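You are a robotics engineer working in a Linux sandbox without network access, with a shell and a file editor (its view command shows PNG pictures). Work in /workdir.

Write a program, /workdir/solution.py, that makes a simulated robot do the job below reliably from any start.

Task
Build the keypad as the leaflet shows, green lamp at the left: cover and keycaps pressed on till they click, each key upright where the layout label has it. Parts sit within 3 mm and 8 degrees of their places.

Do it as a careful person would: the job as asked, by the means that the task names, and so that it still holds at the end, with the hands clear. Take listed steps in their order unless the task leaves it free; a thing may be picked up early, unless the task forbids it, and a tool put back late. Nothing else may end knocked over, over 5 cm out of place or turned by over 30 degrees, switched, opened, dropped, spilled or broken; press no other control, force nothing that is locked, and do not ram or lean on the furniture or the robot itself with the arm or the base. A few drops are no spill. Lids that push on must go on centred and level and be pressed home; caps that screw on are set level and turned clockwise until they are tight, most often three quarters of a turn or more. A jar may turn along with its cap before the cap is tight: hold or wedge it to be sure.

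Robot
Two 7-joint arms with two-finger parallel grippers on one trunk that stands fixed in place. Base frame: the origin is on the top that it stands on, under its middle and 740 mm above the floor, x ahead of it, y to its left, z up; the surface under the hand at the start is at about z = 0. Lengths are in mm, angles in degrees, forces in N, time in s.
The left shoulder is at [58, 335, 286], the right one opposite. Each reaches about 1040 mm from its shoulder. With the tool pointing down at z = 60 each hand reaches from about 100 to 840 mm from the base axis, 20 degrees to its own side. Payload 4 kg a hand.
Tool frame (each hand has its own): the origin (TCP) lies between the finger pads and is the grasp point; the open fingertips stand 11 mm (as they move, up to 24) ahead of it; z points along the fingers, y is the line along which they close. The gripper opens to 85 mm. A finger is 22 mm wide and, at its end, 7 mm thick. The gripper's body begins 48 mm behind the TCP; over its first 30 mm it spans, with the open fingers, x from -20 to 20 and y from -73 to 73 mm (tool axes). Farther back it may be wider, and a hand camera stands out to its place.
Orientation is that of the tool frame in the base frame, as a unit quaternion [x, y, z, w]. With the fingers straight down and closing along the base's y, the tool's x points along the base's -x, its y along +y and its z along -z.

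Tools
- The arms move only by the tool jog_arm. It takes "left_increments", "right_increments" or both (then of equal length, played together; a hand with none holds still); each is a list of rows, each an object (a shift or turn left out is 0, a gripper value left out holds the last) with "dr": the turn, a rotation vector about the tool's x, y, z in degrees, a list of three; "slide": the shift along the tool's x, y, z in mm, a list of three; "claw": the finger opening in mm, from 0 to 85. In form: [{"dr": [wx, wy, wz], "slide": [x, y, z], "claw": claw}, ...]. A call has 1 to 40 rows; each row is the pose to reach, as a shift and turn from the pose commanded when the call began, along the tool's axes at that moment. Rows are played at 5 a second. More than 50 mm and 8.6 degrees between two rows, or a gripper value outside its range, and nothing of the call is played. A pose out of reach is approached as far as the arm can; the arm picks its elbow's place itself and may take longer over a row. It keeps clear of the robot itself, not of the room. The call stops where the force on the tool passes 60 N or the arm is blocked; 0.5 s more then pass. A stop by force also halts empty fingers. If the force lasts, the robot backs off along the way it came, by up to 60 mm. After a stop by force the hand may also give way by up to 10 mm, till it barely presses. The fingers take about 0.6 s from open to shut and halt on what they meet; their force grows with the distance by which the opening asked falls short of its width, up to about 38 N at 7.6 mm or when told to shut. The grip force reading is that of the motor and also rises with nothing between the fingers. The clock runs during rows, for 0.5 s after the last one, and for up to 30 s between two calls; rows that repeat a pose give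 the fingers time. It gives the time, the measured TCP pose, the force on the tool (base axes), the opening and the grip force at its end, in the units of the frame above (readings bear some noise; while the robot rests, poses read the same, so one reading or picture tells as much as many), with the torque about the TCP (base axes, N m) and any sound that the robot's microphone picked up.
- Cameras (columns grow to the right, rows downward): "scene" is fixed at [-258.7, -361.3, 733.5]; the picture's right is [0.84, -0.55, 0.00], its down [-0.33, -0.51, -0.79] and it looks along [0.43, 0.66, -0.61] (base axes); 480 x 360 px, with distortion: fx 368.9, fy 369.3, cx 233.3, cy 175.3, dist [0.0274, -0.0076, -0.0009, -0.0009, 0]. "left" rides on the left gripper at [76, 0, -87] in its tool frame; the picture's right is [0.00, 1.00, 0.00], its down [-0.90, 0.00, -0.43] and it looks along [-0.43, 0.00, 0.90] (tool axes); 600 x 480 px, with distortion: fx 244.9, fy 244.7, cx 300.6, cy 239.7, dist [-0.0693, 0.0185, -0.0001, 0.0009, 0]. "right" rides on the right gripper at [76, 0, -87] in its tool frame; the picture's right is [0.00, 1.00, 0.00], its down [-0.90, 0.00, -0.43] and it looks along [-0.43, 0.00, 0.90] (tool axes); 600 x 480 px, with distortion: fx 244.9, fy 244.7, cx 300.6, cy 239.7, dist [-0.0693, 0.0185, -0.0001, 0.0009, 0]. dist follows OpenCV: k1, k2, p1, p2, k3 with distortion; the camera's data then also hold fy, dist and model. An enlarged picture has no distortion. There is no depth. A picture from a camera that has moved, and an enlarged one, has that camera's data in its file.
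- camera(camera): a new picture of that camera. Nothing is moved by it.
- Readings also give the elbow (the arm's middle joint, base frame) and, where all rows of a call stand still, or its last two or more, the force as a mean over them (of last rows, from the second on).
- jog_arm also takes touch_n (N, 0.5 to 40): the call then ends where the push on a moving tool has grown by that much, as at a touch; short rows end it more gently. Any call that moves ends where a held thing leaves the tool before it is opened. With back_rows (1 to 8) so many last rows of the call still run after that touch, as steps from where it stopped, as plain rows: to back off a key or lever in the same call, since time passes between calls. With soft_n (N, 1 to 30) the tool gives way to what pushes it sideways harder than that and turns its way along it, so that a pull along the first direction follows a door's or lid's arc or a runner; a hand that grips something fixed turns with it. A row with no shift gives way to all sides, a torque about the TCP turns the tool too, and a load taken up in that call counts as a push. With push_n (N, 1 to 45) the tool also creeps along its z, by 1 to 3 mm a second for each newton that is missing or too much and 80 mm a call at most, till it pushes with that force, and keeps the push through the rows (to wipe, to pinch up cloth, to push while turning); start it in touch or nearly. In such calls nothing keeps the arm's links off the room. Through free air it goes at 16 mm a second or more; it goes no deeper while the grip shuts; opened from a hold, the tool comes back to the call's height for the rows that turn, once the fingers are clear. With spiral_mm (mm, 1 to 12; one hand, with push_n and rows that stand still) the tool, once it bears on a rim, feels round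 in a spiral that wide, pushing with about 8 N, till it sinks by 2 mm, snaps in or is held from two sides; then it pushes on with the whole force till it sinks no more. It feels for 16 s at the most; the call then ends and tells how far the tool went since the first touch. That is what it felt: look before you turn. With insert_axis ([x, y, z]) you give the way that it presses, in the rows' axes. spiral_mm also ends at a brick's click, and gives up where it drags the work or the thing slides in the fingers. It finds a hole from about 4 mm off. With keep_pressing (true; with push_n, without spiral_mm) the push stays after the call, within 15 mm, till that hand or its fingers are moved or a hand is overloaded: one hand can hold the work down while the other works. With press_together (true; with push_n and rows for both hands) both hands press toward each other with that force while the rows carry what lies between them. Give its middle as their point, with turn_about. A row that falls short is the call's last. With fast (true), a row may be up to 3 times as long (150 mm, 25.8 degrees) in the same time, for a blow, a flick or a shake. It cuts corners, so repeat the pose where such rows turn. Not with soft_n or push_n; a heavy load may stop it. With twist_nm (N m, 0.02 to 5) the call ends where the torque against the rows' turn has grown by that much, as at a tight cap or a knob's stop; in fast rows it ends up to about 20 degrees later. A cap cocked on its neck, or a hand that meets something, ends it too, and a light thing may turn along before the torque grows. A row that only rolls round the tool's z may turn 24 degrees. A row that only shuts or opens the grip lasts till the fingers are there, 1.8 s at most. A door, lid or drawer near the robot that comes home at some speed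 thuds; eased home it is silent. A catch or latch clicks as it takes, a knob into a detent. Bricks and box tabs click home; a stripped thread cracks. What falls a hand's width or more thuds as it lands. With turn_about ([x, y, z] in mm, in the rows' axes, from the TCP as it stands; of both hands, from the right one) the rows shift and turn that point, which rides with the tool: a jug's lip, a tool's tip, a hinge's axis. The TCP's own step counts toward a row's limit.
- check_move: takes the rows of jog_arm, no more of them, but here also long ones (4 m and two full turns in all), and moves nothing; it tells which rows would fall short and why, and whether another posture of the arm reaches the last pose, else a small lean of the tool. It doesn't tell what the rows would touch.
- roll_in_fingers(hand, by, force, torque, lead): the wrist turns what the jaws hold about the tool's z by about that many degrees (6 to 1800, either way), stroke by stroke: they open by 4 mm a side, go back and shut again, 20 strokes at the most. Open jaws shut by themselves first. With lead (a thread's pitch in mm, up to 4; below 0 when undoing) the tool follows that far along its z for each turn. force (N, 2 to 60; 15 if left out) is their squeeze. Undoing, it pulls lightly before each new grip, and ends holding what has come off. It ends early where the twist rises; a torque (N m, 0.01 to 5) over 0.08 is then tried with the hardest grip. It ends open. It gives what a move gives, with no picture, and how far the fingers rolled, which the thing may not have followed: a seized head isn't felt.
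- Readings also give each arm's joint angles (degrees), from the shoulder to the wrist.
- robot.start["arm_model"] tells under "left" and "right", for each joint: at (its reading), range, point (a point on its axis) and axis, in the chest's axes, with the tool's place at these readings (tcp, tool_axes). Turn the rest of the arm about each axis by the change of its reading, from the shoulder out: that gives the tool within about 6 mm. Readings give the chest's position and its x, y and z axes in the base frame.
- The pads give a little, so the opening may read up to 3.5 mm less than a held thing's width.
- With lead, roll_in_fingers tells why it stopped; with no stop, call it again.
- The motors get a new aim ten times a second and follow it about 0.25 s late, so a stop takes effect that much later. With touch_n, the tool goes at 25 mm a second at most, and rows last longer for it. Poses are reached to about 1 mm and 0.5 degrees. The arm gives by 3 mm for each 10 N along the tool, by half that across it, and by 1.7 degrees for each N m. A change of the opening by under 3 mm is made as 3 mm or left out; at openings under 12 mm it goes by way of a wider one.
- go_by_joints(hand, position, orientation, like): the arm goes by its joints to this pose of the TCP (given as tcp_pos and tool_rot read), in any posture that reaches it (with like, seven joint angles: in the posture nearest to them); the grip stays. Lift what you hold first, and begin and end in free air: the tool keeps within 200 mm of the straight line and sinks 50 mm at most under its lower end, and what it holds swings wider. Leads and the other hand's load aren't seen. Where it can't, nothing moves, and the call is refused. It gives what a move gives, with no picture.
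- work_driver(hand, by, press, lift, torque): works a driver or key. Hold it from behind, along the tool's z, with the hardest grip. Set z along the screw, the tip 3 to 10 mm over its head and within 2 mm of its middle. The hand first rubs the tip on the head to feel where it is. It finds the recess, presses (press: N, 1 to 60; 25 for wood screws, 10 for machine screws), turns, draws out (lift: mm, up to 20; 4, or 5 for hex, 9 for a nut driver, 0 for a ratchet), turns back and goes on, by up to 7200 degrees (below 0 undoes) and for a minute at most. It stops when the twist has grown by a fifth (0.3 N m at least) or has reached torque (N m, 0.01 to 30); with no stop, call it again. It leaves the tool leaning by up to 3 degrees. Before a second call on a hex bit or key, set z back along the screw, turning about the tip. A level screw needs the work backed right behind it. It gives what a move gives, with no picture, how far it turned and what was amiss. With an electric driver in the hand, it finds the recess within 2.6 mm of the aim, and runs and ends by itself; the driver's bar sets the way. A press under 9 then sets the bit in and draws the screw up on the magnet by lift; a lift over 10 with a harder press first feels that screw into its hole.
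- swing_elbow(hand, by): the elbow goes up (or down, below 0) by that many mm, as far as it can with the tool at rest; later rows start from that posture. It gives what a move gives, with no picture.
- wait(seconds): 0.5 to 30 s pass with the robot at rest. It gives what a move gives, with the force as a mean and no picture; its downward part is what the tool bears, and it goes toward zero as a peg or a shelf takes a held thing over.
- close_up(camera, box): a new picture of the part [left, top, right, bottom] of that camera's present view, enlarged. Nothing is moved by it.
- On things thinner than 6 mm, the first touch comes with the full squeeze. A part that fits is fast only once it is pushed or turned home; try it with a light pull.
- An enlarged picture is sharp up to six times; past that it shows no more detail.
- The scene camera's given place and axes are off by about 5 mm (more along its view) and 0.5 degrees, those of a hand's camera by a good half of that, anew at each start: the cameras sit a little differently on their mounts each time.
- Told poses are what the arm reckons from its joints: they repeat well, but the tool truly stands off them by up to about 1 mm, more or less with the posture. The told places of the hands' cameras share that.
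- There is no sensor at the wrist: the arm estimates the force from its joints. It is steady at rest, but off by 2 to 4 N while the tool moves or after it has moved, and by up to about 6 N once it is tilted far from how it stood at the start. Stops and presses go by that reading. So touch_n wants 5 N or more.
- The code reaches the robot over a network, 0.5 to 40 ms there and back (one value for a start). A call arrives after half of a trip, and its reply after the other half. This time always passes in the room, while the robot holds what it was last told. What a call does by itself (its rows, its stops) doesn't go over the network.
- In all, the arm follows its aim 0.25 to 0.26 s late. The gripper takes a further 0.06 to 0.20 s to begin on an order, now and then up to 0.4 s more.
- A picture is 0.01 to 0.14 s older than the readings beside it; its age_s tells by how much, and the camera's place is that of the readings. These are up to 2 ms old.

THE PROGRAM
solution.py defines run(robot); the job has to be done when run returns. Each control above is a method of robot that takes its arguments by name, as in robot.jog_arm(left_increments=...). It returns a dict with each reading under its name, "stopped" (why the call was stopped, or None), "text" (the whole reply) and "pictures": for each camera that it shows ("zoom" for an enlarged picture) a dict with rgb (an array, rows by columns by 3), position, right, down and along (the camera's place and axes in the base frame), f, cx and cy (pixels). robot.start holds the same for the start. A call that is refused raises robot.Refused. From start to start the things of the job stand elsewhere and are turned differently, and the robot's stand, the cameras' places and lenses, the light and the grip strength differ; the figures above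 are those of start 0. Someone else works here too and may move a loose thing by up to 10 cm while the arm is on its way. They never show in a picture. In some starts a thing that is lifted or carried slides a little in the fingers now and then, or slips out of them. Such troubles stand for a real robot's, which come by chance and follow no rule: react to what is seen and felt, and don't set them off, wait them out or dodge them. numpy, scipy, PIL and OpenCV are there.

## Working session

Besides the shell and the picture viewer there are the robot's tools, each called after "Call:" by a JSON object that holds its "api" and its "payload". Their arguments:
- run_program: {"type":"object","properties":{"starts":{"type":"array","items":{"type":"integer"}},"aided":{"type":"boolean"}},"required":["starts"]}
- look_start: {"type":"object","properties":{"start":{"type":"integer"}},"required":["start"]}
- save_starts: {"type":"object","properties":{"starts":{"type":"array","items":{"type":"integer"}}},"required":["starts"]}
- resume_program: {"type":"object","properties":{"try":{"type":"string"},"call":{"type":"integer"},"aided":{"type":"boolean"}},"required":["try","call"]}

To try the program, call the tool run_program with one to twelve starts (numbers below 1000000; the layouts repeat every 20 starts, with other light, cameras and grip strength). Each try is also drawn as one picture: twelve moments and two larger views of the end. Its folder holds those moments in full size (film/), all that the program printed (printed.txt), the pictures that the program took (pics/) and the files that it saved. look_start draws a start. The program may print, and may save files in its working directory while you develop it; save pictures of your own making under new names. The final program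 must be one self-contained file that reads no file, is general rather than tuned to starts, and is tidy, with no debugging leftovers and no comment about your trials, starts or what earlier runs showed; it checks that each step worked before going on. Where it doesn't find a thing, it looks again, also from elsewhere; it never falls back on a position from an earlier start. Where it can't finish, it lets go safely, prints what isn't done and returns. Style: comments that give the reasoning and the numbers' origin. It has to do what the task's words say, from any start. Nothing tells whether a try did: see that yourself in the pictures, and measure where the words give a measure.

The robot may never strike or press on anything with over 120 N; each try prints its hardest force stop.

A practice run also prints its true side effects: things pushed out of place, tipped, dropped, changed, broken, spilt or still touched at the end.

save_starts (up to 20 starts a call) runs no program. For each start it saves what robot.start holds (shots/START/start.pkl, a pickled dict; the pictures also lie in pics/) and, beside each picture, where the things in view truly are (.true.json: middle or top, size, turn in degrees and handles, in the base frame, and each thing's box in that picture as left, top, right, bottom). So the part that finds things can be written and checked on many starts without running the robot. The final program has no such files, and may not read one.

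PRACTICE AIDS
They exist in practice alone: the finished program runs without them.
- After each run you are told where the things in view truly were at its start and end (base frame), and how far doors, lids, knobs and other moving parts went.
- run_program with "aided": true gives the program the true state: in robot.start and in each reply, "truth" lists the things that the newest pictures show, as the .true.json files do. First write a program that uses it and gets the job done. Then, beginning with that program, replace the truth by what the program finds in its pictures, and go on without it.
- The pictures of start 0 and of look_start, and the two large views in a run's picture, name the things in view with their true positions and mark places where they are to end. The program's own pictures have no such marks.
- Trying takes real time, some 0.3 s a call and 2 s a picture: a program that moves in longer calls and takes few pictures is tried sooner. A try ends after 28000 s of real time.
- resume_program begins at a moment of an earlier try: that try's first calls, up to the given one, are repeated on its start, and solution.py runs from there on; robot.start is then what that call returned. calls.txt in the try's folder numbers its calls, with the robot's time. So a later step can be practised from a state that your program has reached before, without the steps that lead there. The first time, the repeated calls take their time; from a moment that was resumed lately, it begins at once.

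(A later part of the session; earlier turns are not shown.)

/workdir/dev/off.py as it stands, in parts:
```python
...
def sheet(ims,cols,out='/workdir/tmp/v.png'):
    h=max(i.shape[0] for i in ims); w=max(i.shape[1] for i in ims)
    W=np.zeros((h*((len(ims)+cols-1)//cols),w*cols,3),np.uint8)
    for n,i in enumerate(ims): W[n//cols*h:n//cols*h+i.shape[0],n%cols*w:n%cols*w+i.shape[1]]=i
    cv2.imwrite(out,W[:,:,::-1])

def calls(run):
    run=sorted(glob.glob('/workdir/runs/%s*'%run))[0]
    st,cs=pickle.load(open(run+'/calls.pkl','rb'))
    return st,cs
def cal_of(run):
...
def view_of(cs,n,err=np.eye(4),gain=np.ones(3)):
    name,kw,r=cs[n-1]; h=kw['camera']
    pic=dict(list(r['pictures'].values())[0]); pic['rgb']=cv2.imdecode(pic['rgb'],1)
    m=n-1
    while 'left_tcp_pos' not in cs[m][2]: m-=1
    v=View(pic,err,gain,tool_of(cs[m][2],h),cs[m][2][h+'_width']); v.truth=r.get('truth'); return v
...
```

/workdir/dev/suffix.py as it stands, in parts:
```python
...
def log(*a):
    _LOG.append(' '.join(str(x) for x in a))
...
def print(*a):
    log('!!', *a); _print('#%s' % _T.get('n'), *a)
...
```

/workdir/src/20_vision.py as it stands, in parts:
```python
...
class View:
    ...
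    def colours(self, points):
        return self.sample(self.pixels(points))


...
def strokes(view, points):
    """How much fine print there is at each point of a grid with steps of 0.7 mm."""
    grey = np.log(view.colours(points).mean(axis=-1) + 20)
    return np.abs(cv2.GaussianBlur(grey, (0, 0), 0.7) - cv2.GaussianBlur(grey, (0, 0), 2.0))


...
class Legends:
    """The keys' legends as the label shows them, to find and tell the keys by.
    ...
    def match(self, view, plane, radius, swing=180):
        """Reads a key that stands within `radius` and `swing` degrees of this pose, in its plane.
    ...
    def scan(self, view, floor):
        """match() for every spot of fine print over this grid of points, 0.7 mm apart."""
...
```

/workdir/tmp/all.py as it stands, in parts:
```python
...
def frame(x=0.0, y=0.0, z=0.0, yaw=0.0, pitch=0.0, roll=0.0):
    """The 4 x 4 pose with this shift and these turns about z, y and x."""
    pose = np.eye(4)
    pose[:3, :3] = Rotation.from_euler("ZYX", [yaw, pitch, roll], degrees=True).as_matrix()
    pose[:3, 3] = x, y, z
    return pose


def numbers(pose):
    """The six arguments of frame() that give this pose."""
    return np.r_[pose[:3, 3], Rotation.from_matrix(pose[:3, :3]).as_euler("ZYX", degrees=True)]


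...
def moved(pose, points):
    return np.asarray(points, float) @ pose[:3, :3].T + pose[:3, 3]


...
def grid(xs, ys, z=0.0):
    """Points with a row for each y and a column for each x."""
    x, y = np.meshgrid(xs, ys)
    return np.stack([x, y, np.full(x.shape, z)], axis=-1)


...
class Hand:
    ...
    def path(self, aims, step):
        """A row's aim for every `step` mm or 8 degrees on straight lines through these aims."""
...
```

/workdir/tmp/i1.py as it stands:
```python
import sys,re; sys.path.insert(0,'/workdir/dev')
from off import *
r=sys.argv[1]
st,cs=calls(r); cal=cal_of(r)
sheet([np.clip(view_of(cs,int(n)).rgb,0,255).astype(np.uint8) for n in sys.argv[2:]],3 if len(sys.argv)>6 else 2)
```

```bash
cd /workdir; grep -n '^==\|^!!' runs/068_start56/log.txt; awk '/== laying the circuit/,/== laying and pressing/' runs/068_start56/log.txt | grep -v 'swing_elbow' | cut -c1-230 | tail -48
```

```text
15:== calibrating on the jig
50:== laying the back plate
131:== laying the circuit sheet
167:== laying the dome sheet
200:== laying and pressing the cover
493:!! Stopped: laying and pressing the cover did not work in 10 tries. Not done: laying and pressing the cover, and all that follows it.
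  sight_jig [-0.23 -0.62 -0.22 -0.04]
   #116 t=196.2 r 2 [ 324.5  -166.2    49.3   -90.12  -19.96] F [-0.2, 0.4, 1.1] w 48.8 18.6 j [42, 36, -4, 120, 25, 42, 22] 
   #117 t=197.1 r 2 [ 324.2  -166.4    49.4   -89.77  -20.11] F [-0.4, 0.4, 0.8] w 48.8 18.7 j [42, 36, -4, 119, 25, 42, 23] 
   #118 t=198.0 r 2 [ 324.4  -166.4    49.5   -90.27  -20.03] F [-0.6, 0.5, 0.6] w 48.8 19.1 j [42, 36, -4, 119, 25, 42, 23] 
   #119 t=198.9 r 2 [ 324.2  -166.4    49.3   -89.71  -20.04] F [-0.4, 0.7, 1.0] w 48.8 19.2 j [42, 36, -4, 119, 25, 42, 23] 
   #120 t=201.1 r 8 [ 324.3  -166.2    44.6   -89.79  -20.03] F [-1.0, 0.6, 1.1] w 48.8 19.3 j [42, 37, -4, 119, 25, 41, 23] 
   #121 t=202.2 r 2 [ 324.3  -166.2    44.6   -89.79  -20.03] F [-1.0, 0.7, 1.3] w 58.0 0.1 j [42, 37, -4, 119, 25, 41, 23] 
   #122 t=203.7 r 5 [ 324.5  -166.     60.1   -89.77  -19.95] F [-1.4, 0.2, -1.7] w 58.0 0.0 j [42, 35, -5, 119, 24, 44, 24] 
   #123 t=205.8 r 8 [ 301.7  -189.     96.2  -135.09  -11.4 ] F [0.7, -0.3, -0.9] w 85.2 0.0 j [32, 25, -1, 124, 4, 43, 8] 
   #124 t=207.9 r 8 [ 279.4  -212.3   103.2  -179.77   -3.32] F [2.0, 1.4, 0.1] w 85.2 0.0 j [33, 16, 8, 136, -7, 31, -19] 
   #125 close_up [68, 0, 538, 375]
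  measure circuit sheet 8 [ 324.21 -212.24   20.21  -89.81    0.21    0.35] ('vs guess', array([0.03, 0.59, 0.53, 0.19, 0.21, 0.35])) [([325.0, -212.0, 20.0], -90.0, 0, [20.0, 21.0])]
  measure circuit sheet 8 [ 324.21 -212.27   20.22  -89.82    0.24    0.35] ('vs guess', array([ 0.03,  0.  ,  0.  , -0.  ,  0.02,  0.  ])) [([325.0, -212.0, 20.0], -90.0, 0, [20.0, 21.0])]
  sight_jig [-0.27  0.02  0.13  0.01]
== laying the dome sheet
  measure dome sheet 8 [346.75  87.09  29.14  91.02  -0.48   0.01] ('vs guess', array([-0.11, -0.6 ,  1.14,  1.02, -0.48,  0.01])) [([350.0, 85.0, 31.0], -89.0, 0, [28.0, 34.0])]
  measure dome sheet 8 [346.75  87.1   29.07  91.01  -0.52   0.01] ('vs guess', array([ 0.  , -0.  , -0.08, -0.  , -0.04, -0.  ])) [([350.0, 85.0, 31.0], -89.0, 0, [28.0, 34.0])]
   #126 t=211.0 r 10 [ 284.3    87.1   100.4  -180.11   10.21] F [1.3, -1.2, 1.0] w 85.2 0.0 j [78, 34, 15, 103, 1, 39, -66] 
   #127 close_up [80, 0, 521, 353]
  measure dome sheet 8 [349.23  84.13  28.11  90.92  -0.09   0.2 ] ('vs guess', array([-3.02, -2.43, -0.93, -0.1 ,  0.43,  0.19])) [([350.0, 85.0, 31.0], -89.0, 0, [28.0, 34.0])]
  measure dome sheet 8 [349.23  84.19  28.11  90.92  -0.04   0.21] ('vs guess', array([ 0.06, -0.  , -0.01, -0.  ,  0.05,  0.  ])) [([350.0, 85.0, 31.0], -89.0, 0, [28.0, 34.0])]
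  sight_jig [-0.44 -0.07 -0.07  0.  ]
   #128 t=213.5 r 8 [ 316.5   108.9    95.7  -134.56   -5.02] F [-0.2, -0.8, 0.6] w 63.9 0.1 j [56, 43, -6, 85, 3, 58, -16] 
   #129 t=215.6 r 8 [349.1  130.9   74.4  -88.91 -19.71] F [0.4, -1.0, -0.1] w 63.9 0.1 j [58, 58, -11, 60, 18, 81, 20] 
   #130 close_up [114, 59, 490, 360]
  measure dome sheet 5 [349.49  84.14  27.42 -89.09  -0.01  -0.11] ('vs guess', array([ 0.05,  0.26, -0.69, -0.  , -0.06,  0.09])) [([350.0, 85.0, 31.0], -89.0, 0, [28.0, 34.0])]
   #131 t=218.3 r 11 [349.   130.7   48.8  -88.95 -19.95] F [0.7, -0.5, 1.4] w 63.9 0.0 j [58, 60, -11, 60, 18, 79, 19] 
   #132 t=219.6 r 2 [348.7  131.6   50.3  -88.93 -19.87] F [0.2, -0.2, 2.3] w 26.0 5.4 j [58, 60, -11, 60, 18, 79, 19] 
   #133 t=221.6 r 5 [348.5  130.6   61.   -88.93 -20.03] F [-0.5, -0.7, -1.8] w 26.0 5.6 j [58, 60, -11, 60, 18, 80, 19] 
   #134 t=224.2 r 10 [ 322.9  -164.6    63.    -90.27  -20.03] F [0.0, -0.5, 1.0] w 26.0 6.3 j [40, 35, -8, 119, 26, 45, 21] 
   #135 close_up [76, 12, 543, 385]
  measure dome sheet 8 [ 322.93 -211.36   40.44  -89.89    0.98   -0.09] ('vs guess', array([-0.77,  0.3 ,  0.19,  0.38,  1.01,  0.03])) [([323.0, -211.0, 37.0], -90.0, 4, [26.0, 48.0])]
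  sight_jig [ 0.09 -0.21 -0.18  0.  ]
   #136 t=225.1 r 2 [ 324.4  -164.5    51.    -90.29  -21.19] F [-1.3, 0.1, 2.3] w 26.0 5.9 j [41, 37, -7, 118, 27, 44, 20] 
   #137 close_up [67, 9, 537, 384]
  measure dome sheet 8 [ 323.66 -210.91   27.28  -90.46    0.58    0.66] ('vs guess', array([-0.8 , -0.89, -2.11, -0.55,  0.75,  0.42])) [([324.0, -212.0, 29.0], -90.0, 4, [24.0, 33.0])]
  sight_jig [ 0.03 -0.12  0.02 -0.01]
   #138 t=226.1 r 2 [ 323.9  -165.4    51.2   -89.78  -21.6 ] F [-1.0, 1.1, 0.8] w 25.7 5.6 j [41, 37, -8, 118, 27, 45, 20] 
   #139 t=227.0 r 2 [ 324.6  -165.8    51.9   -89.78  -21.6 ] F [-1.9, 1.1, -0.9] w 25.7 5.8 j [41, 37, -8, 118, 27, 45, 20] 
   #140 t=228.3 r 2 [ 324.6  -165.8    51.9   -89.78  -21.6 ] F [-1.9, 1.2, -0.7] w 62.4 0.0 j [41, 37, -8, 118, 27, 45, 20] 
   #141 t=229.8 r 5 [ 324.4  -165.6    66.6   -89.75  -21.6 ] F [0.6, 0.5, -2.0] w 62.4 0.1 j [40, 35, -8, 118, 26, 47, 21] 
   #142 t=231.9 r 8 [ 302.5  -189.1    97.7  -134.82  -12.41] F [1.0, 0.3, 0.2] w 85.2 0.1 j [29, 25, -4, 123, 6, 44, 7] 
   #143 t=234.0 r 8 [ 279.6  -211.9   103.9  -179.66   -2.98] F [1.6, -0.4, -1.1] w 85.2 0.0 j [30, 16, 4, 136, -5, 31, -21] 
   #144 close_up [69, 0, 540, 376]
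  measure dome sheet 8 [ 324.97 -212.89   20.94  -89.85    0.12    1.71] ('vs guess', array([0.77, 1.1 , 0.3 , 0.09, 0.12, 1.71])) [([326.0, -213.0, 24.0], -90.0, 0, [21.0, 26.0])]
  measure dome sheet 8 [ 324.97 -212.92   20.95  -89.86    0.13    1.73] ('vs guess', array([ 0.02,  0.  ,  0.01, -0.  ,  0.02,  0.03])) [([326.0, -213.0, 24.0], -90.0, 0, [21.0, 26.0])]
  sight_jig [-0.18 -0.1   0.16 -0.  ]
== laying and pressing the cover
```

```bash
cd /workdir; grep -n 'keys {' runs/068_start46/log.txt | cut -c1-520 | head -5;  awk '/== key 7 of the near/,0' runs/068_start46/log.txt | grep -v 'swing_elbow' | cut -c1-150 | head -14; ls runs/068_start46
```

```text
205:  keys {0: [203, -16, 4, -89], 1: [156, -18, 4, -82], 2: [254, -13, 4, -87], 3: [151, 85, 4, -91], 4: [302, -14, 4, -86], 5: [250, 85, 4, -83], 7: [153, 35, 4, -89], 8: [199, 136, 4, -83], 9: [298, 138, 4, -85], 10: [204, 35, 4, -92], 11: [151, 134, 4, -89], 12: [300, 88, 4, -98], 13: [199, 83, 4, -83], 15: [250, 134, 4, -92]} gain [0.99 0.98 0.98]
358:  keys {0: [339, 483, 31, -90], 1: [339, 456, 31, -90], 2: [339, 429, 31, -90], 3: [339, 402, 31, -90], 4: [339, 375, 31, -90], 5: [339, 348, 31, -90], 7: [152, 35, 4, -89], 8: [199, 136, 4, -85], 9: [298, 138, 4, -86], 10: [204, 35, 4, -93], 11: [151, 134, 4, -90], 12: [300, 88, 4, -95], 13: [199, 83, 4, -84], 15: [250, 134, 4, -92]} gain [0.99 0.98 0.98]
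363:  keys {0: [339, 483, 31, -90], 1: [339, 456, 31, -90], 2: [339, 429, 31, -90], 3: [339, 402, 31, -90], 4: [339, 375, 31, -90], 5: [339, 348, 31, -90], 7: [152, 36, 4, -89], 8: [199, 136, 4, -83], 9: [298, 139, 4, -86], 10: [203, 35, 4, -93], 11: [150, 135, 4, -87], 12: [300, 88, 4, -95], 13: [199, 84, 4, -84], 15: [250, 135, 4, -92]} gain [0.99 0.98 0.98]
367:  keys {0: [339, 483, 31, -90], 1: [339, 456, 31, -90], 2: [339, 429, 31, -90], 3: [339, 402, 31, -90], 4: [339, 375, 31, -90], 5: [339, 348, 31, -90], 7: [152, 35, 4, -89], 8: [199, 136, 4, -84], 9: [298, 138, 4, -85], 10: [204, 35, 4, -92], 11: [151, 134, 4, -89], 12: [300, 88, 4, -93], 13: [199, 83, 4, -83], 15: [250, 134, 4, -92]} gain [0.99 0.98 0.98]
371:  keys {0: [339, 483, 31, -90], 1: [339, 456, 31, -90], 2: [339, 429, 31, -90], 3: [339, 402, 31, -90], 4: [339, 375, 31, -90], 5: [339, 348, 31, -90], 7: [152, 35, 4, -89], 8: [198, 136, 4, -84], 9: [298, 139, 4, -85], 10: [203, 35, 4, -93], 11: [150, 134, 4, -89], 12: [299, 88, 4, -96], 13: [199, 83, 4, -84], 15: [249, 134, 4, -91]} gain [0.99 0.98 0.98]
== key 7 of the near row
   #438 t=705.6 l 14 [ 345.4   188.2   128.   -269.92    5.11] F [-0.1, -0.3, 0.2] w 85.2 0.0 j [-11, 22, -41, 126, 17, 36, 48] 
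   #440 t=710.0 l 14 [ 290.4    51.9   220.9  -359.96    9.76] F [0.2, 0.1, 0.7] w 85.2 0.1 j [2, 30, -62, 102, 19, 68, 110] 
   #442 close_up [166, 54, 441, 273]
  keys {0: [339, 483, 31, -90], 1: [340, 456, 31, -92], 2: [339, 429, 31, -90], 3: [339, 402, 31, -90], 4: [339, 375, 31, -91], 5: [340, 348, 31, -90]
   #444 t=720.1 l 8 [ 259.2    36.3   224.7  -315.07   -3.07] F [0.2, -0.4, 0.2] w 85.2 0.1 j [44, 13, -17, 108, 8, 60, 70] 
   #445 t=722.2 l 8 [ 227.1    20.4   227.5  -270.19  -16.02] F [-0.6, 0.1, -0.9] w 85.2 0.0 j [61, 22, -8, 97, 9, 76, 18] 
   #446 close_up [167, 41, 439, 258]
  keys {0: [339, 483, 31, -90], 1: [340, 456, 31, -92], 2: [339, 429, 31, -90], 3: [339, 402, 31, -90], 4: [339, 375, 31, -91], 5: [340, 348, 31, -90]
   #447 t=727.2 l 8 [ 259.3    36.2   223.5  -314.93   -2.83] F [-0.6, 0.5, 1.9] w 85.2 0.0 j [44, 13, -17, 109, 8, 60, 70] 
   #448 t=729.4 l 8 [290.9   51.8  219.6   -0.09   9.98] F [-1.0, -0.6, 1.3] w 85.2 0.0 j [27, 19, -22, 103, 0, 66, 132] 
   #449 close_up [166, 54, 440, 273]
  keys {0: [339, 483, 31, -90], 1: [340, 456, 31, -92], 2: [339, 429, 31, -90], 3: [339, 402, 31, -90], 4: [339, 375, 31, -91], 5: [340, 348, 31, -90]
   #450 t=736.2 l 8 [ 258.8    35.5   223.6  -315.07   -3.28] F [-0.4, 0.5, 0.8] w 85.2 0.1 j [46, 13, -16, 108, 8, 60, 70] 
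calls.pkl
calls.txt
film
film.png
log.txt
pics
printed.txt
solution.py
```

```bash
cd /workdir; python3 tmp/i1.py 068_start46 442 446; awk '/== laying and pressing/,0' runs/068_start56/log.txt | grep -v 'swing_elbow' | cut -c1-200 | head -70
```

```text
== laying and pressing the cover
  measure cover 8 [-148.28   32.76   -1.73   -0.66   -1.53    0.32] ('vs guess', array([ 0.58, -0.44, -1.73, -0.66, -1.53,  0.32])) [([439.0, -219.0, 8.0], -87.0, 0, [0.0, 16.0])]
  measure cover 8 [-148.57   33.07   -3.44   -0.61   -2.18    0.42] ('vs guess', array([-0.35,  0.3 , -1.71,  0.05, -0.65,  0.1 ])) [([439.0, -219.0, 8.0], -87.0, 0, [0.0, 16.0])]
   #145 t=237.5 r 8 [ 364.6  -193.3   299.   -165.58  -15.91] F [0.4, -0.4, 0.0] w 85.2 0.1 j [27, 16, 6, 91, -3, 89, -6] 
   #146 camera 
  measure cover 8 [ 438.34 -218.57   -0.64   92.65    0.2    -0.25] ('vs guess', array([ 0.27,  0.79, -0.64, -0.35,  0.2 , -0.25])) [([439.0, -219.0, 8.0], -87.0, 0, [0.0, 16.0])]
  measure cover 8 [ 438.36 -218.55   -0.68   92.65    0.25   -0.39] ('vs guess', array([ 0.02, -0.02, -0.04,  0.  ,  0.05, -0.15])) [([439.0, -219.0, 8.0], -87.0, 0, [0.0, 16.0])]
   #147 t=240.3 r 8 [ 375.8  -218.4   109.8  -179.67    9.52] F [0.5, -0.4, 1.4] w 85.2 0.0 j [31, 18, 10, 132, 1, 22, -22] 
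   #148 close_up [107, 6, 497, 318]
  measure cover 8 [ 438.26 -219.1    -0.41   92.65   -0.14   -0.03] ('vs guess', array([-0.54,  0.12,  0.26, -0.01, -0.39,  0.36])) [([439.0, -219.0, 8.0], -87.0, 0, [0.0, 16.0])]
  measure cover 8 [ 438.25 -219.17   -0.41   92.65   -0.21    0.08] ('vs guess', array([-0.07,  0.01,  0.  , -0.  , -0.07,  0.11])) [([439.0, -219.0, 8.0], -87.0, 0, [0.0, 16.0])]
  sight_jig [-0.16  0.08 -0.11 -0.01]
   #149 t=242.7 r 9 [ 409.   -193.9    98.8  -129.89   -6.04] F [-1.5, -0.6, -0.2] w 63.2 0.0 j [18, 30, -7, 112, 9, 44, 19] 
   #150 t=244.8 r 8 [ 435.8  -174.2    49.    -87.59  -19.79] F [0.4, -0.8, 1.1] w 63.2 0.1 j [29, 42, -9, 104, 30, 50, 33] 
   #151 close_up [101, 40, 507, 365]
  measure cover 5 [ 438.47 -219.67   -0.93  -87.41   -0.06   -0.12] ('vs guess', array([ 0.51,  0.19, -0.52, -0.06, -0.27, -0.05])) [([439.0, -219.0, 8.0], -87.0, 0, [0.0, 16.0])]
   #152 t=247.6 r 11 [ 436.6  -174.9    23.8   -87.59  -19.79] F [-0.4, -1.1, 1.5] w 63.2 0.2 j [29, 45, -8, 105, 32, 46, 32] 
   #153 t=248.9 r 2 [ 436.7  -174.8    23.8   -87.55  -20.2 ] F [-0.6, -1.4, 0.7] w 55.9 33.5 j [30, 45, -8, 104, 31, 47, 32] 
   #154 t=250.4 r 5 [ 436.2  -174.7    36.    -87.56  -20.12] F [-0.7, -1.3, -1.0] w 55.9 33.6 j [29, 44, -9, 104, 31, 48, 33] 
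   #155 t=252.3 r 7 [ 324.5  -168.9    64.1   -89.6   -19.87] F [-0.3, -0.9, 2.1] w 55.9 33.4 j [38, 34, -10, 119, 27, 45, 21] 
   #156 close_up [18, 0, 600, 465]
  measure cover 6 [ 324.61 -213.25   39.55  -89.31    0.31   -0.19] ('vs guess', array([-0.41, -0.17,  0.44,  0.29,  0.18, -0.12])) [([325.0, -213.0, 48.0], -89.0, 0, [40.0, 57.0])]
  sight_jig [-0.23 -0.19 -0.2   0.02]
   #157 t=253.3 r 2 [ 325.5  -167.8    54.5   -90.08  -19.87] F [0.8, -1.2, 2.0] w 55.9 33.2 j [38, 36, -9, 119, 28, 44, 20] 
   #158 close_up [18, 0, 586, 454]
  measure cover 6 [ 325.13 -212.56   30.46  -89.72    0.32   -0.  ] ('vs guess', array([ 0.41, -0.14,  0.51,  0.07,  0.01,  0.1 ])) [([326.0, -212.0, 39.0], -90.0, 0, [30.0, 47.0])]
  sight_jig [ 0.62 -0.19  0.17 -0.02]
   #159 t=254.2 r 2 [ 325.   -168.3    54.1   -90.13  -20.52] F [1.3, -0.4, 1.4] w 55.9 33.8 j [39, 36, -9, 119, 28, 44, 20] 
   #160 t=255.1 r 2 [ 325.1  -168.1    53.9   -90.54  -20.2 ] F [0.9, -0.7, 1.2] w 55.9 34.1 j [38, 36, -9, 119, 27, 44, 20] 
   #161 t=256.0 r 2 [ 324.9  -168.3    53.6   -90.02  -20.03] F [0.8, -0.8, 0.7] w 55.9 33.5 j [39, 36, -9, 120, 28, 43, 19] 
   #162 t=256.9 r 2 [ 324.1  -167.6    53.5   -90.63  -20.11] F [0.9, -0.8, 0.4] w 55.9 33.9 j [38, 36, -9, 119, 27, 44, 20] 
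   #163 t=260.4 r 16 [ 324.9  -167.9    46.9   -90.63  -20.11] F [-0.1, -1.2, 2.9] w 55.9 33.7 j [39, 37, -9, 119, 28, 43, 20] stopped in row 15 (right hand): the force on the tool changed by as much 
   #164 t=261.5 r 2 [ 324.9  -167.9    46.9   -90.63  -20.11] F [-0.1, -1.3, 2.1] w 64.4 0.1 j [39, 37, -9, 119, 28, 43, 20] 
   #165 t=263.0 r 5 [ 324.2  -168.     61.7   -90.63  -20.11] F [-0.9, -1.1, -2.0] w 64.4 0.0 j [38, 35, -10, 119, 27, 46, 21] 
   #166 t=265.1 r 8 [ 303.   -190.7    99.6  -135.21  -11.72] F [0.2, 0.5, -1.0] w 85.2 0.0 j [28, 25, -6, 123, 7, 44, 6] 
   #167 t=267.2 r 8 [ 280.1  -212.2   107.8  -179.89   -2.98] F [1.9, 0.9, -1.4] w 85.2 0.1 j [29, 15, 3, 136, -4, 32, -22] 
   #168 close_up [56, 0, 553, 397]
  measure cover 8 [ 323.56 -213.35   20.83  -90.85    0.82   -0.06] ('vs guess', array([ 0.24, -0.83,  0.86, -0.96,  0.82, -0.06])) [([324.0, -212.0, 29.0], -90.0, 0, [21.0, 37.0])]
  measure cover 8 [ 323.55 -213.67   20.85  -90.93    1.05   -0.02] ('vs guess', array([ 0.32,  0.  ,  0.02, -0.08,  0.23,  0.04])) [([324.0, -212.0, 29.0], -90.0, 0, [21.0, 37.0])]
  sight_jig [-0.17 -0.14  0.04  0.01]
   #169 t=269.6 r 8 [ 302.8  -191.7    98.6  -135.24   -6.88] F [-0.8, -1.0, 1.2] w 63.2 0.1 j [26, 22, -7, 128, 7, 37, 7] 
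   #170 t=271.7 r 8 [ 323.6  -170.5    69.9   -91.22  -10.96] F [0.4, -1.0, 0.3] w 63.2 0.1 j [30, 30, -12, 124, 24, 37, 27] 
   #171 close_up [94, 55, 514, 391]
  measure cover 5 [ 323.84 -212.77   20.92  -90.57    0.16   -0.02] ('vs guess', array([-0.9 ,  0.27,  0.05,  0.36, -0.89, -0.01])) [([324.0, -212.0, 29.0], -90.0, 0, [21.0, 37.0])]
   #172 t=274.3 r 10 [ 324.7  -169.1    45.2   -90.76  -11.37] F [0.8, -0.2, 0.4] w 63.2 0.1 j [32, 34, -10, 125, 26, 33, 25] 
   #173 t=275.4 r 2 [ 324.5  -168.9    45.1   -90.39  -11.61] F [0.3, -0.7, 0.0] w 55.9 33.1 j [32, 34, -10, 125, 27, 33, 24] 
   #174 t=276.9 r 5 [ 324.6  -169.1    57.    -90.4   -11.44] F [0.8, -0.6, -2.9] w 55.9 34.0 j [32, 32, -11, 124, 26, 35, 26] 
   #175 t=278.2 r 4 [ 324.2  -168.6    64.1   -89.7   -12.26] F [0.8, -0.8, 1.1] w 55.9 33.8 j [31, 31, -12, 124, 26, 37, 26] 
   #176 close_up [42, 0, 577, 427]
  measure cover 6 [ 323.66 -213.32   40.19  -89.97   -0.44   -0.25] ('vs guess', array([ 0.57, -0.65, -0.24, -0.26, -0.18,  0.02])) [([324.0, -212.0, 49.0], -90.0, 1, [39.0, 58.0])]
  sight_jig [-0.38 -0.12 -0.14 -0.  ]
   #177 t=279.1 r 2 [ 325.4  -167.9    54.4   -89.74  -11.69] F [0.1, -1.1, 0.3] w 55.9 33.9 j [32, 32, -11, 124, 27, 35, 25] 
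   #178 close_up [37, 0, 569, 425]
  measure cover 6 [ 324.85 -212.06   29.9   -89.99    0.11   -0.02] ('vs guess', array([-0.32, -0.15, -0.14,  0.01, -0.03, -0.18])) [([325.0, -211.0, 39.0], -90.0, 0, [30.0, 47.0])]
  sight_jig [ 0.6  -0.02 -0.35 -0.03]
   #179 t=280.1 r 2 [ 324.5  -168.6    53.9   -89.74  -11.69] F [0.3, -0.4, 0.0] w 55.9 33.1 j [32, 32, -11, 124, 27, 35, 25] 
   #180 t=281.0 r 2 [ 325.5  -169.3    53.7   -89.86  -12.1 ] F [-0.4, -0.6, -0.2] w 55.9 34.0 j [32, 32, -11, 124, 26, 35, 25] 
   #181 t=281.9 r 2 [ 325.6  -168.1    53.9   -89.26  -11.69] F [-0.5, -1.1, -0.5] w 55.9 33.5 j [32, 32, -11, 124, 27, 35, 25] 
   #182 t=282.8 r 2 [ 325.1  -169.     54.1   -89.75  -11.61] F [-0.3, -0.6, -0.5] w 55.9 33.6 j [32, 32, -11, 124, 27, 34, 25] 
   #183 t=286.9 r 17 [ 325.2  -168.6    45.2   -89.9   -11.69] F [-1.1, -0.5, 0.9] w 55.9 33.6 j [32, 34, -10, 125, 28, 33, 24] stopped in row 17 (right hand): the force on the tool changed by as much
   #184 t=288.0 r 2 [ 325.2  -168.6    45.1   -89.9   -11.69] F [-0.8, -0.2, 0.2] w 64.4 0.0 j [32, 34, -10, 125, 28, 33, 24] 
   #185 t=289.5 r 5 [ 325.3  -168.1    59.8   -89.9   -11.69] F [-0.6, -0.5, -2.2] w 64.4 0.1 j [31, 31, -12, 124, 26, 36, 26] 
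   #186 t=291.6 r 8 [ 302.6  -191.4    98.9  -134.98   -7.6 ] F [1.4, 0.9, -1.9] w 85.2 0.1 j [26, 22, -8, 127, 7, 38, 6] 
   #187 t=293.7 r 8 [ 281.   -212.5   107.7  -180.01   -2.98] F [0.5, -0.3, -0.5] w 85.2 0.0 j [27, 15, 2, 136, -4, 32, -23] 
   #188 close_up [58, 0, 553, 395]
  measure cover 8 [ 324.77 -213.56   20.95  -90.36    0.77   -0.1 ] ('vs guess', array([ 0.61,  0.14,  1.43, -0.44,  0.77, -0.1 ])) [([325.0, -212.0, 29.0], -90.0, 0, [21.0, 37.0])]
  measure cover 8 [ 324.77 -213.68   20.96  -90.38    0.85   -0.12] ('vs guess', array([ 0.11,  0.  ,  0.01, -0.02,  0.09, -0.02])) [([325.0, -212.0, 29.0], -90.0, 0, [21.0, 37.0])]
  sight_jig [-0.09  0.    0.08 -0.  ]
   #189 t=295.9 r 8 [ 302.4  -236.2    98.7  -225.36  -11.8 ] F [-1.4, 0.7, 0.8] w 63.2 0.1 j [17, 20, 9, 132, -21, 37, -36] 
   #190 t=298.0 r 8 [ 325.   -258.7    69.4  -270.17  -21.11] F [0.1, -0.7, 0.1] w 63.2 0.0 j [-4, 26, 7, 139, -55, 30, -29] 
```

View /workdir/tmp/v.png

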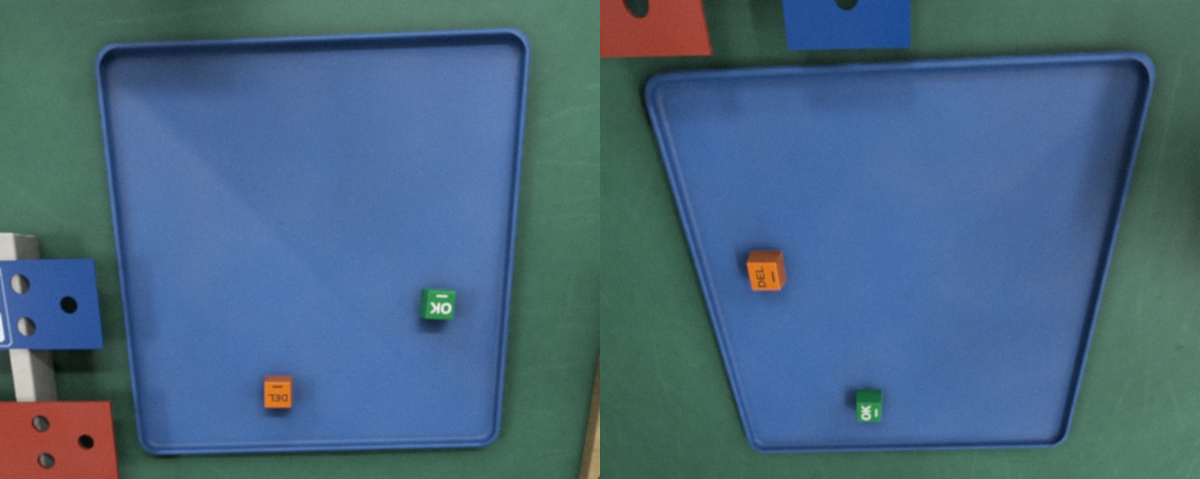

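```bash
cd /workdir; cat > tmp/k1.py <<'E'
import sys,re; sys.path.insert(0,'/workdir/dev')
from off import *
r='068_start46'
st,cs=calls(r); (err,jig),=cal_of(r)[:1]
L=open(glob.glob('/workdir/runs/'+r)[0]+'/log.txt').read().split('\n')
i=[k for k,l in enumerate(L) if l.startswith('  calibrate')][0]
n=[int(re.match(r'   #(\d+) close_up',l).group(1)) for l in L[i:] if re.match(r'   #(\d+) close_up',l)][0]
print(n)
lv=view_of(cs,n,err); Lg=Legends(lv,jig)
for m in (442,446):
    v=view_of(cs,m,err,np.array([.99,.98,.98]))
    tr=[t for t in v.truth if 'keycap' in t['name'] and t['centre'][2]<20]
    for t in tr:
        a,d,p=Lg.match(v,frame(*t['centre'][:2],4),6)
        print(m,t['centre'],'\n',a,'\n',d)
ims=[np.clip(lv.rgb,0,255).astype(np.uint8)]
pat=np.zeros((37*2,37*8)); 
for s in range(16):
    im=np.zeros((37,37)); im[Lg.disc]=Lg.patterns[s][0]; pat[(s//8)*37:(s//8+1)*37,(s%8)*37:(s%8+1)*37]=im[::-1]
pat=cv2.resize(np.clip(128+pat*1200,0,255).astype(np.uint8),None,fx=2,fy=2)
v=view_of(cs,442,err)
tops=np.hstack([v.colours(moved(frame(*t['centre'][:2],4,t['yaw']),grid(np.arange(-10,10,.1),-np.arange(-10,10,.1),15))) for t in tr]).clip(0,255).astype(np.uint8)
b=np.zeros((480,600,3),np.uint8); b[:148,:592]=pat[...,None]; b[160:360,:tops.shape[1]]=tops
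sheet(ims+[b],2)
E
python3 tmp/k1.py; grep 'read 6 \|read 7 \|read 15 \|read 5 ' runs/068_start46/log.txt | cut -c1-100
```

```text
33
  read 5 0.88 other 0.78 [249.14  85.55   4.   -83.11   0.     0.  ] vs guess [-0.76 -0.65  0.28] [(
  read 5 0.89 other 0.78 [339.38 347.12  40.03 -90.39   0.01  -0.4 ] vs guess [ 0.08  0.58 -0.51] [(
  read 5 0.90 other 0.78 [338.57 347.91  30.5  -89.45   0.     0.  ] vs guess [-0.38 -0.35  0.54] [(
  read 6 0.87 other 0.60 [250.09  35.03   4.   -84.68   0.     0.  ] vs guess [-0.48 -0.08 -0.81] [(
  read 6 0.82 other 0.65 [339.27 320.55  41.1  -90.23   0.24   0.06] vs guess [-0.02 -0.15 -0.32] [(
  read 6 0.82 other 0.66 [338.27 320.67  30.5  -88.9    0.     0.  ] vs guess [-0.15 -0.65  1.09] [(
  read 7 0.84 other 0.65 [152.05  35.59   4.   -89.21   0.     0.  ] vs guess [-0.21 -0.14 -0.59] [(
  read 7 0.89 other 0.74 [338.37 293.85  40.09 -89.58   0.26   0.07] vs guess [-0.02 -0.46  0.1 ] [(
  read 7 0.85 other 0.75 [338.21 293.48  30.5  -89.87   0.     0.  ] vs guess [ 0.04 -0.71  0.12] [(Traceback (most recent call last):
  File "/workdir/tmp/k1.py", line 22, in <module>
    tops=np.hstack([v.colours(moved(frame(*t['centre'][:2],4,t['yaw']),grid(np.arange(-10,10,.1),-np.arange(-10,10,.1),15))) for t in tr]).clip(0,255).astype(np.uint8)
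         ~~~~~~~~~^^^^^^^^^^^^^^^^^^^^^^^^^^^^^^^^^^^^^^^^^^^^^^^^^^^^^^^^^^^^^^^^^^^^^^^^^^^^^^^^^^^^^^^^^^^^^^^^^^^^^^^^^^^^^^^^^^^^^^^^
    return _nx.concatenate(arrs, 1, dtype=dtype, casting=casting)
           ~~~~~~~~~~~~~~~^^^^^^^^^^^^^^^^^^^^^^^^^^^^^^^^^^^^^^^
ValueError: need at least one array to concatenate
```

View /workdir/tmp/v.png

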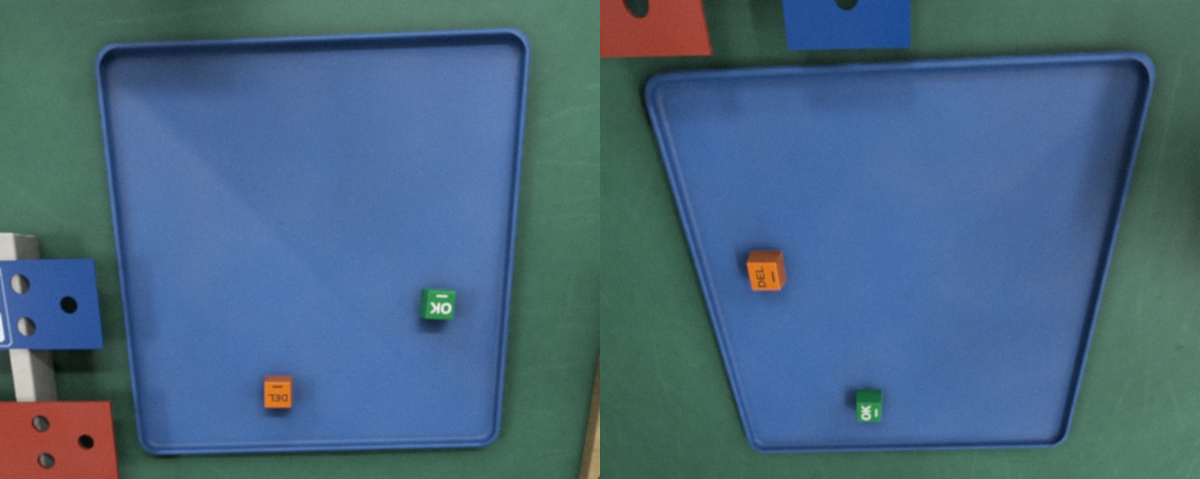

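```bash
cd /workdir; cat > tmp/k1.py <<'E'
import sys,re; sys.path.insert(0,'/workdir/dev')
from off import *
r='068_start46'
st,cs=calls(r); (err,jig),=cal_of(r)[:1]
lv=view_of(cs,33,err); Lg=Legends(lv,jig)
tops=[]
for m in (442,446):
    v=view_of(cs,m,err,np.array([.99,.98,.98]))
    ticks=np.arange(-170,170,.7); floor=grid(230+ticks,60+ticks,4)
    T=floor+(0,0,15); busy=cv2.GaussianBlur(strokes(v,T),(0,0),6.0)
    for x,y in ((300,35),(250,134)):
        a,d,p=Lg.match(v,frame(x,y,4),8)
        k=(a-d).argmax(); print(m,k,numbers(p[k]),'\n',a,'\n',d)
        i,j=[int((c+170)/.7) for c in (p[k][1,3]-60,p[k][0,3]-230)]
        w=busy[i-30:i+31,j-30:j+31]; print('busy',busy[i,j],w.max(),(np.array(np.unravel_index(w.argmax(),w.shape))-30)*.7)
        tops.append(v.colours(moved(p[k],grid(np.arange(-14,14,.2),-np.arange(-14,14,.2),15))))
        tops.append(np.repeat(cv2.resize(w[::-1]*6000,(140,140))[...,None],3,2))
    for a,d,p in Lg.scan(v,floor):
        k=(a-d).argmax()
        if a[k]>.55: print('   scan',k,a[k],d[k],numbers(p[k]))
ims=[np.clip(lv.rgb,0,255).astype(np.uint8)]
b=np.zeros((480,600,3),np.uint8); b[:140,:560]=np.hstack(tops[:4]).clip(0,255); b[150:290,:560]=np.hstack(tops[4:]).clip(0,255)
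sheet(ims+[b],2)
E
python3 tmp/k1.py
```

```text
442 14 [304.11  38.59   4.   -90.45   0.     0.  ] 
 [0.66 0.58 0.61 0.69 0.58 0.5  0.63 0.74 0.63 0.62 0.65 0.67 0.61 0.57 0.84 0.67] 
 [0.16 0.15 0.17 0.16 0.15 0.63 0.07 0.09 0.41 0.41 0.15 0.15 0.15 0.62 0.02 0.29]
busy 0.043568194 0.05553454 [0.7 7.7]
442 15 [249.68 134.34   4.   -92.17   0.     0.  ] 
 [0.65 0.66 0.63 0.65 0.66 0.48 0.59 0.69 0.71 0.62 0.69 0.73 0.68 0.51 0.62 0.91] 
 [0.18 0.15 0.15 0.42 0.43 0.23 0.24 0.31 0.43 0.18 0.42 0.16 0.15 0.23 0.28 0.  ]
busy 0.09102909 0.09156179 [0.7 0. ]
   scan 15 0.8913699 0.0042351936 [249.66 134.35   4.   -91.23   0.     0.  ]
   scan 11 0.61233073 0.18088338 [ 122.71  -47.15    4.   -150.06    0.      0.  ]
   scan 0 0.6391558 0.14178441 [111.79 161.64   4.   166.33   0.     0.  ]
   scan 0 0.64078265 0.13660952 [345.13 -29.29   4.   173.16   0.     0.  ]
   scan 0 0.61463624 0.13952667 [111.14 135.81   4.    -6.07   0.     0.  ]
   scan 0 0.60867006 0.14551672 [114.37  64.61   4.   173.91   0.     0.  ]
   scan 0 0.6091845 0.1400229 [111.73 115.23   4.    -5.36   0.     0.  ]
   scan 0 0.61251795 0.13422304 [113.86  46.59   4.    -4.76   0.     0.  ]
   scan 3 0.6003609 0.13811651 [111.32  93.55   4.    -2.19   0.     0.  ]
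   scan 0 0.6156255 0.1409669 [342.8   45.62   4.   173.72   0.     0.  ]
   scan 0 0.62453806 0.14015535 [341.92  78.68   4.   172.92   0.     0.  ]
   scan 0 0.616002 0.14170247 [342.19  64.28   4.   174.41   0.     0.  ]
   scan 0 0.6268236 0.13909924 [343.86  11.38   4.   173.11   0.     0.  ]
   scan 0 0.6210807 0.14275827 [340.32 125.62   4.   173.59   0.     0.  ]
   scan 0 0.61639005 0.22086823 [335.71 139.84   4.    -7.63   0.     0.  ]
   scan 0 0.61492085 0.13871826 [344.35  -2.06   4.   172.62   0.     0.  ]
   scan 3 0.6615908 0.4694892 [ 239.53 -114.27    4.     90.07    0.      0.  ]
   scan 3 0.651323 0.46969193 [ 264.31 -114.27    4.     89.91    0.      0.  ]
   scan 11 0.58853114 0.07982864 [ 279.13  -85.67    4.   -178.87    0.      0.  ]
   scan 0 0.68054456 0.15994382 [309.74  36.81   4.    -9.48   0.     0.  ]
   scan 7 0.6096253 0.04366552 [ 349.43 -109.9     4.     -7.82    0.      0.  ]
   scan 7 0.6051569 0.039615322 [ 324.03 -109.93    4.      5.09    0.      0.  ]
   scan 0 0.6126463 0.17019175 [119.03   0.99   4.   174.31   0.     0.  ]
   scan 0 0.63118315 0.18850991 [138.82 -51.68   4.   -97.15   0.     0.  ]
   scan 0 0.63429445 0.21628901 [196.36 168.79   4.    83.06   0.     0.  ]
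   scan 0 0.6474155 0.08479715 [282.37 -96.59   4.   -90.47   0.     0.  ]
   scan 0 0.6401499 0.21436042 [156.92 167.55   4.    86.06   0.     0.  ]
   scan 11 0.6454956 0.017421423 [ 282.17 -114.81    4.     92.63    0.      0.  ]
   scan 0 0.63611066 0.2053957 [196.66 -49.95   4.   -96.67   0.     0.  ]
   scan 0 0.64631456 0.21348707 [218.49 169.52   4.    83.09   0.     0.  ]
   scan 0 0.6324334 0.20540547 [170.39 -50.7    4.   -96.4    0.     0.  ]
   scan 0 0.6518972 0.21260877 [174.24 168.15   4.    84.87   0.     0.  ]
   scan 0 0.6181801 0.2034563 [235.35 -51.14   4.   -96.89   0.     0.  ]
   scan 9 0.6509383 0.20134757 [303.35 -49.82   4.   -67.45   0.     0.  ]
   scan 8 0.55737907 0.11833026 [264.7  -55.67   4.   -87.56   0.     0.  ]
   scan 0 0.616665 0.09126785 [325.42 -63.46   4.   -98.37   0.     0.  ]
   scan 0 0.63158906 0.0823865 [306.57 -92.14   4.    -8.83   0.     0.  ]
   scan 3 0.6390915 0.12326623 [266.27 -63.72   4.   -94.79   0.     0.  ]
   scan 9 0.6255559 0.023553805 [311.96 -65.28   4.   -68.42   0.     0.  ]
   scan 0 0.6388683 0.2060528 [322.5  -48.53   4.   -95.32   0.     0.  ]
   scan 9 0.64469063 0.11202895 [217.8  -96.78   4.   -73.14   0.     0.  ]
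   scan 0 0.64364374 0.09517865 [311.16 229.42   4.    85.28   0.     0.  ]
   scan 0 0.6339076 0.097191885 [343.01 229.07   4.    80.85   0.     0.  ]
446 14 [303.53  38.8    4.   -91.02   0.     0.  ] 
 [0.64 0.59 0.61 0.69 0.59 0.5  0.64 0.76 0.65 0.6  0.65 0.63 0.6  0.6  0.87 0.68] 
 [0.16 0.39 0.16 0.4  0.14 0.63 0.06 0.09 0.14 0.41 0.14 0.14 0.15 0.62 0.02 0.29]
busy 0.043039255 0.05284807 [-4.2  7. ]
446 15 [249.17 134.73   4.   -91.91   0.     0.  ] 
 [0.65 0.66 0.62 0.65 0.64 0.48 0.57 0.72 0.68 0.63 0.67 0.72 0.67 0.49 0.63 0.86] 
 [0.19 0.15 0.15 0.42 0.43 0.47 0.25 0.31 0.43 0.45 0.42 0.15 0.15 0.22 0.28 0.01]
busy 0.07767119 0.07871374 [ 0.7 -0.7]
   scan 2 0.5928909 0.18027057 [ 122.43  -50.71    4.   -148.09    0.      0.  ]
   scan 15 0.8558866 0.009336323 [249.15 134.71   4.   -91.75   0.     0.  ]
   scan 0 0.6343538 0.1410475 [343.74 -43.97   4.   162.45   0.     0.  ]
   scan 0 0.6483164 0.1483178 [111.93 157.6    4.   160.74   0.     0.  ]
   scan 3 0.6664218 0.16466564 [313.82 -62.64   4.    85.39   0.     0.  ]
   scan 3 0.6091495 0.1374873 [111.65  69.55   4.    -2.21   0.     0.  ]
   scan 3 0.60059416 0.13395655 [112.58  41.44   4.    -0.34   0.     0.  ]
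   scan 0 0.6134823 0.14198758 [111.51 111.51   4.    -6.43   0.     0.  ]
   scan 3 0.61247045 0.1407101 [110.94  91.2    4.    -2.24   0.     0.  ]
   scan 0 0.6123607 0.21639682 [338.9    1.97   4.    -8.43   0.     0.  ]
   scan 0 0.60686666 0.13837036 [112.7   73.89   4.    -7.84   0.     0.  ]
   scan 0 0.613454 0.19511424 [144.49 -58.32   4.   -95.72   0.     0.  ]
   scan 0 0.614404 0.20770504 [215.82 -55.98   4.   -96.98   0.     0.  ]
   scan 0 0.6178938 0.20254454 [171.97 -57.45   4.   -97.36   0.     0.  ]
   scan 0 0.6110512 0.20471469 [199.89 -56.52   4.   -95.61   0.     0.  ]
   scan 0 0.60780895 0.13889012 [341.74  45.01   4.   172.05   0.     0.  ]
   scan 0 0.60867935 0.21354093 [230.59 -59.33   4.    84.85   0.     0.  ]
   scan 10 0.55891836 0.124088295 [281.39 -59.19   4.    90.22   0.     0.  ]
   scan 0 0.62017596 0.14085726 [340.22  88.32   4.   172.01   0.     0.  ]
   scan 0 0.6227809 0.14217229 [340.83  66.15   4.   172.62   0.     0.  ]
   scan 14 0.7802415 0.02132337 [303.99  38.86   4.   -90.62   0.     0.  ]
   scan 0 0.62166363 0.14077206 [339.49 108.7    4.   173.1    0.     0.  ]
   scan 0 0.6305785 0.20243147 [146.53 162.16   4.    85.67   0.     0.  ]
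   scan 0 0.63950974 0.20418331 [184.46 163.24   4.    83.95   0.     0.  ]
   scan 0 0.62936676 0.20441638 [165.09 162.73   4.    85.11   0.     0.  ]
   scan 0 0.6334151 0.20337266 [221.29 164.52   4.    84.09   0.     0.  ]
   scan 0 0.63328224 0.19352344 [267.42 169.04   4.    88.12   0.     0.  ]
   scan 0 0.6361073 0.20393743 [294.98 166.64   4.    84.16   0.     0.  ]
   scan 0 0.6388269 0.2066747 [310.36 167.05   4.    83.76   0.     0.  ]
```

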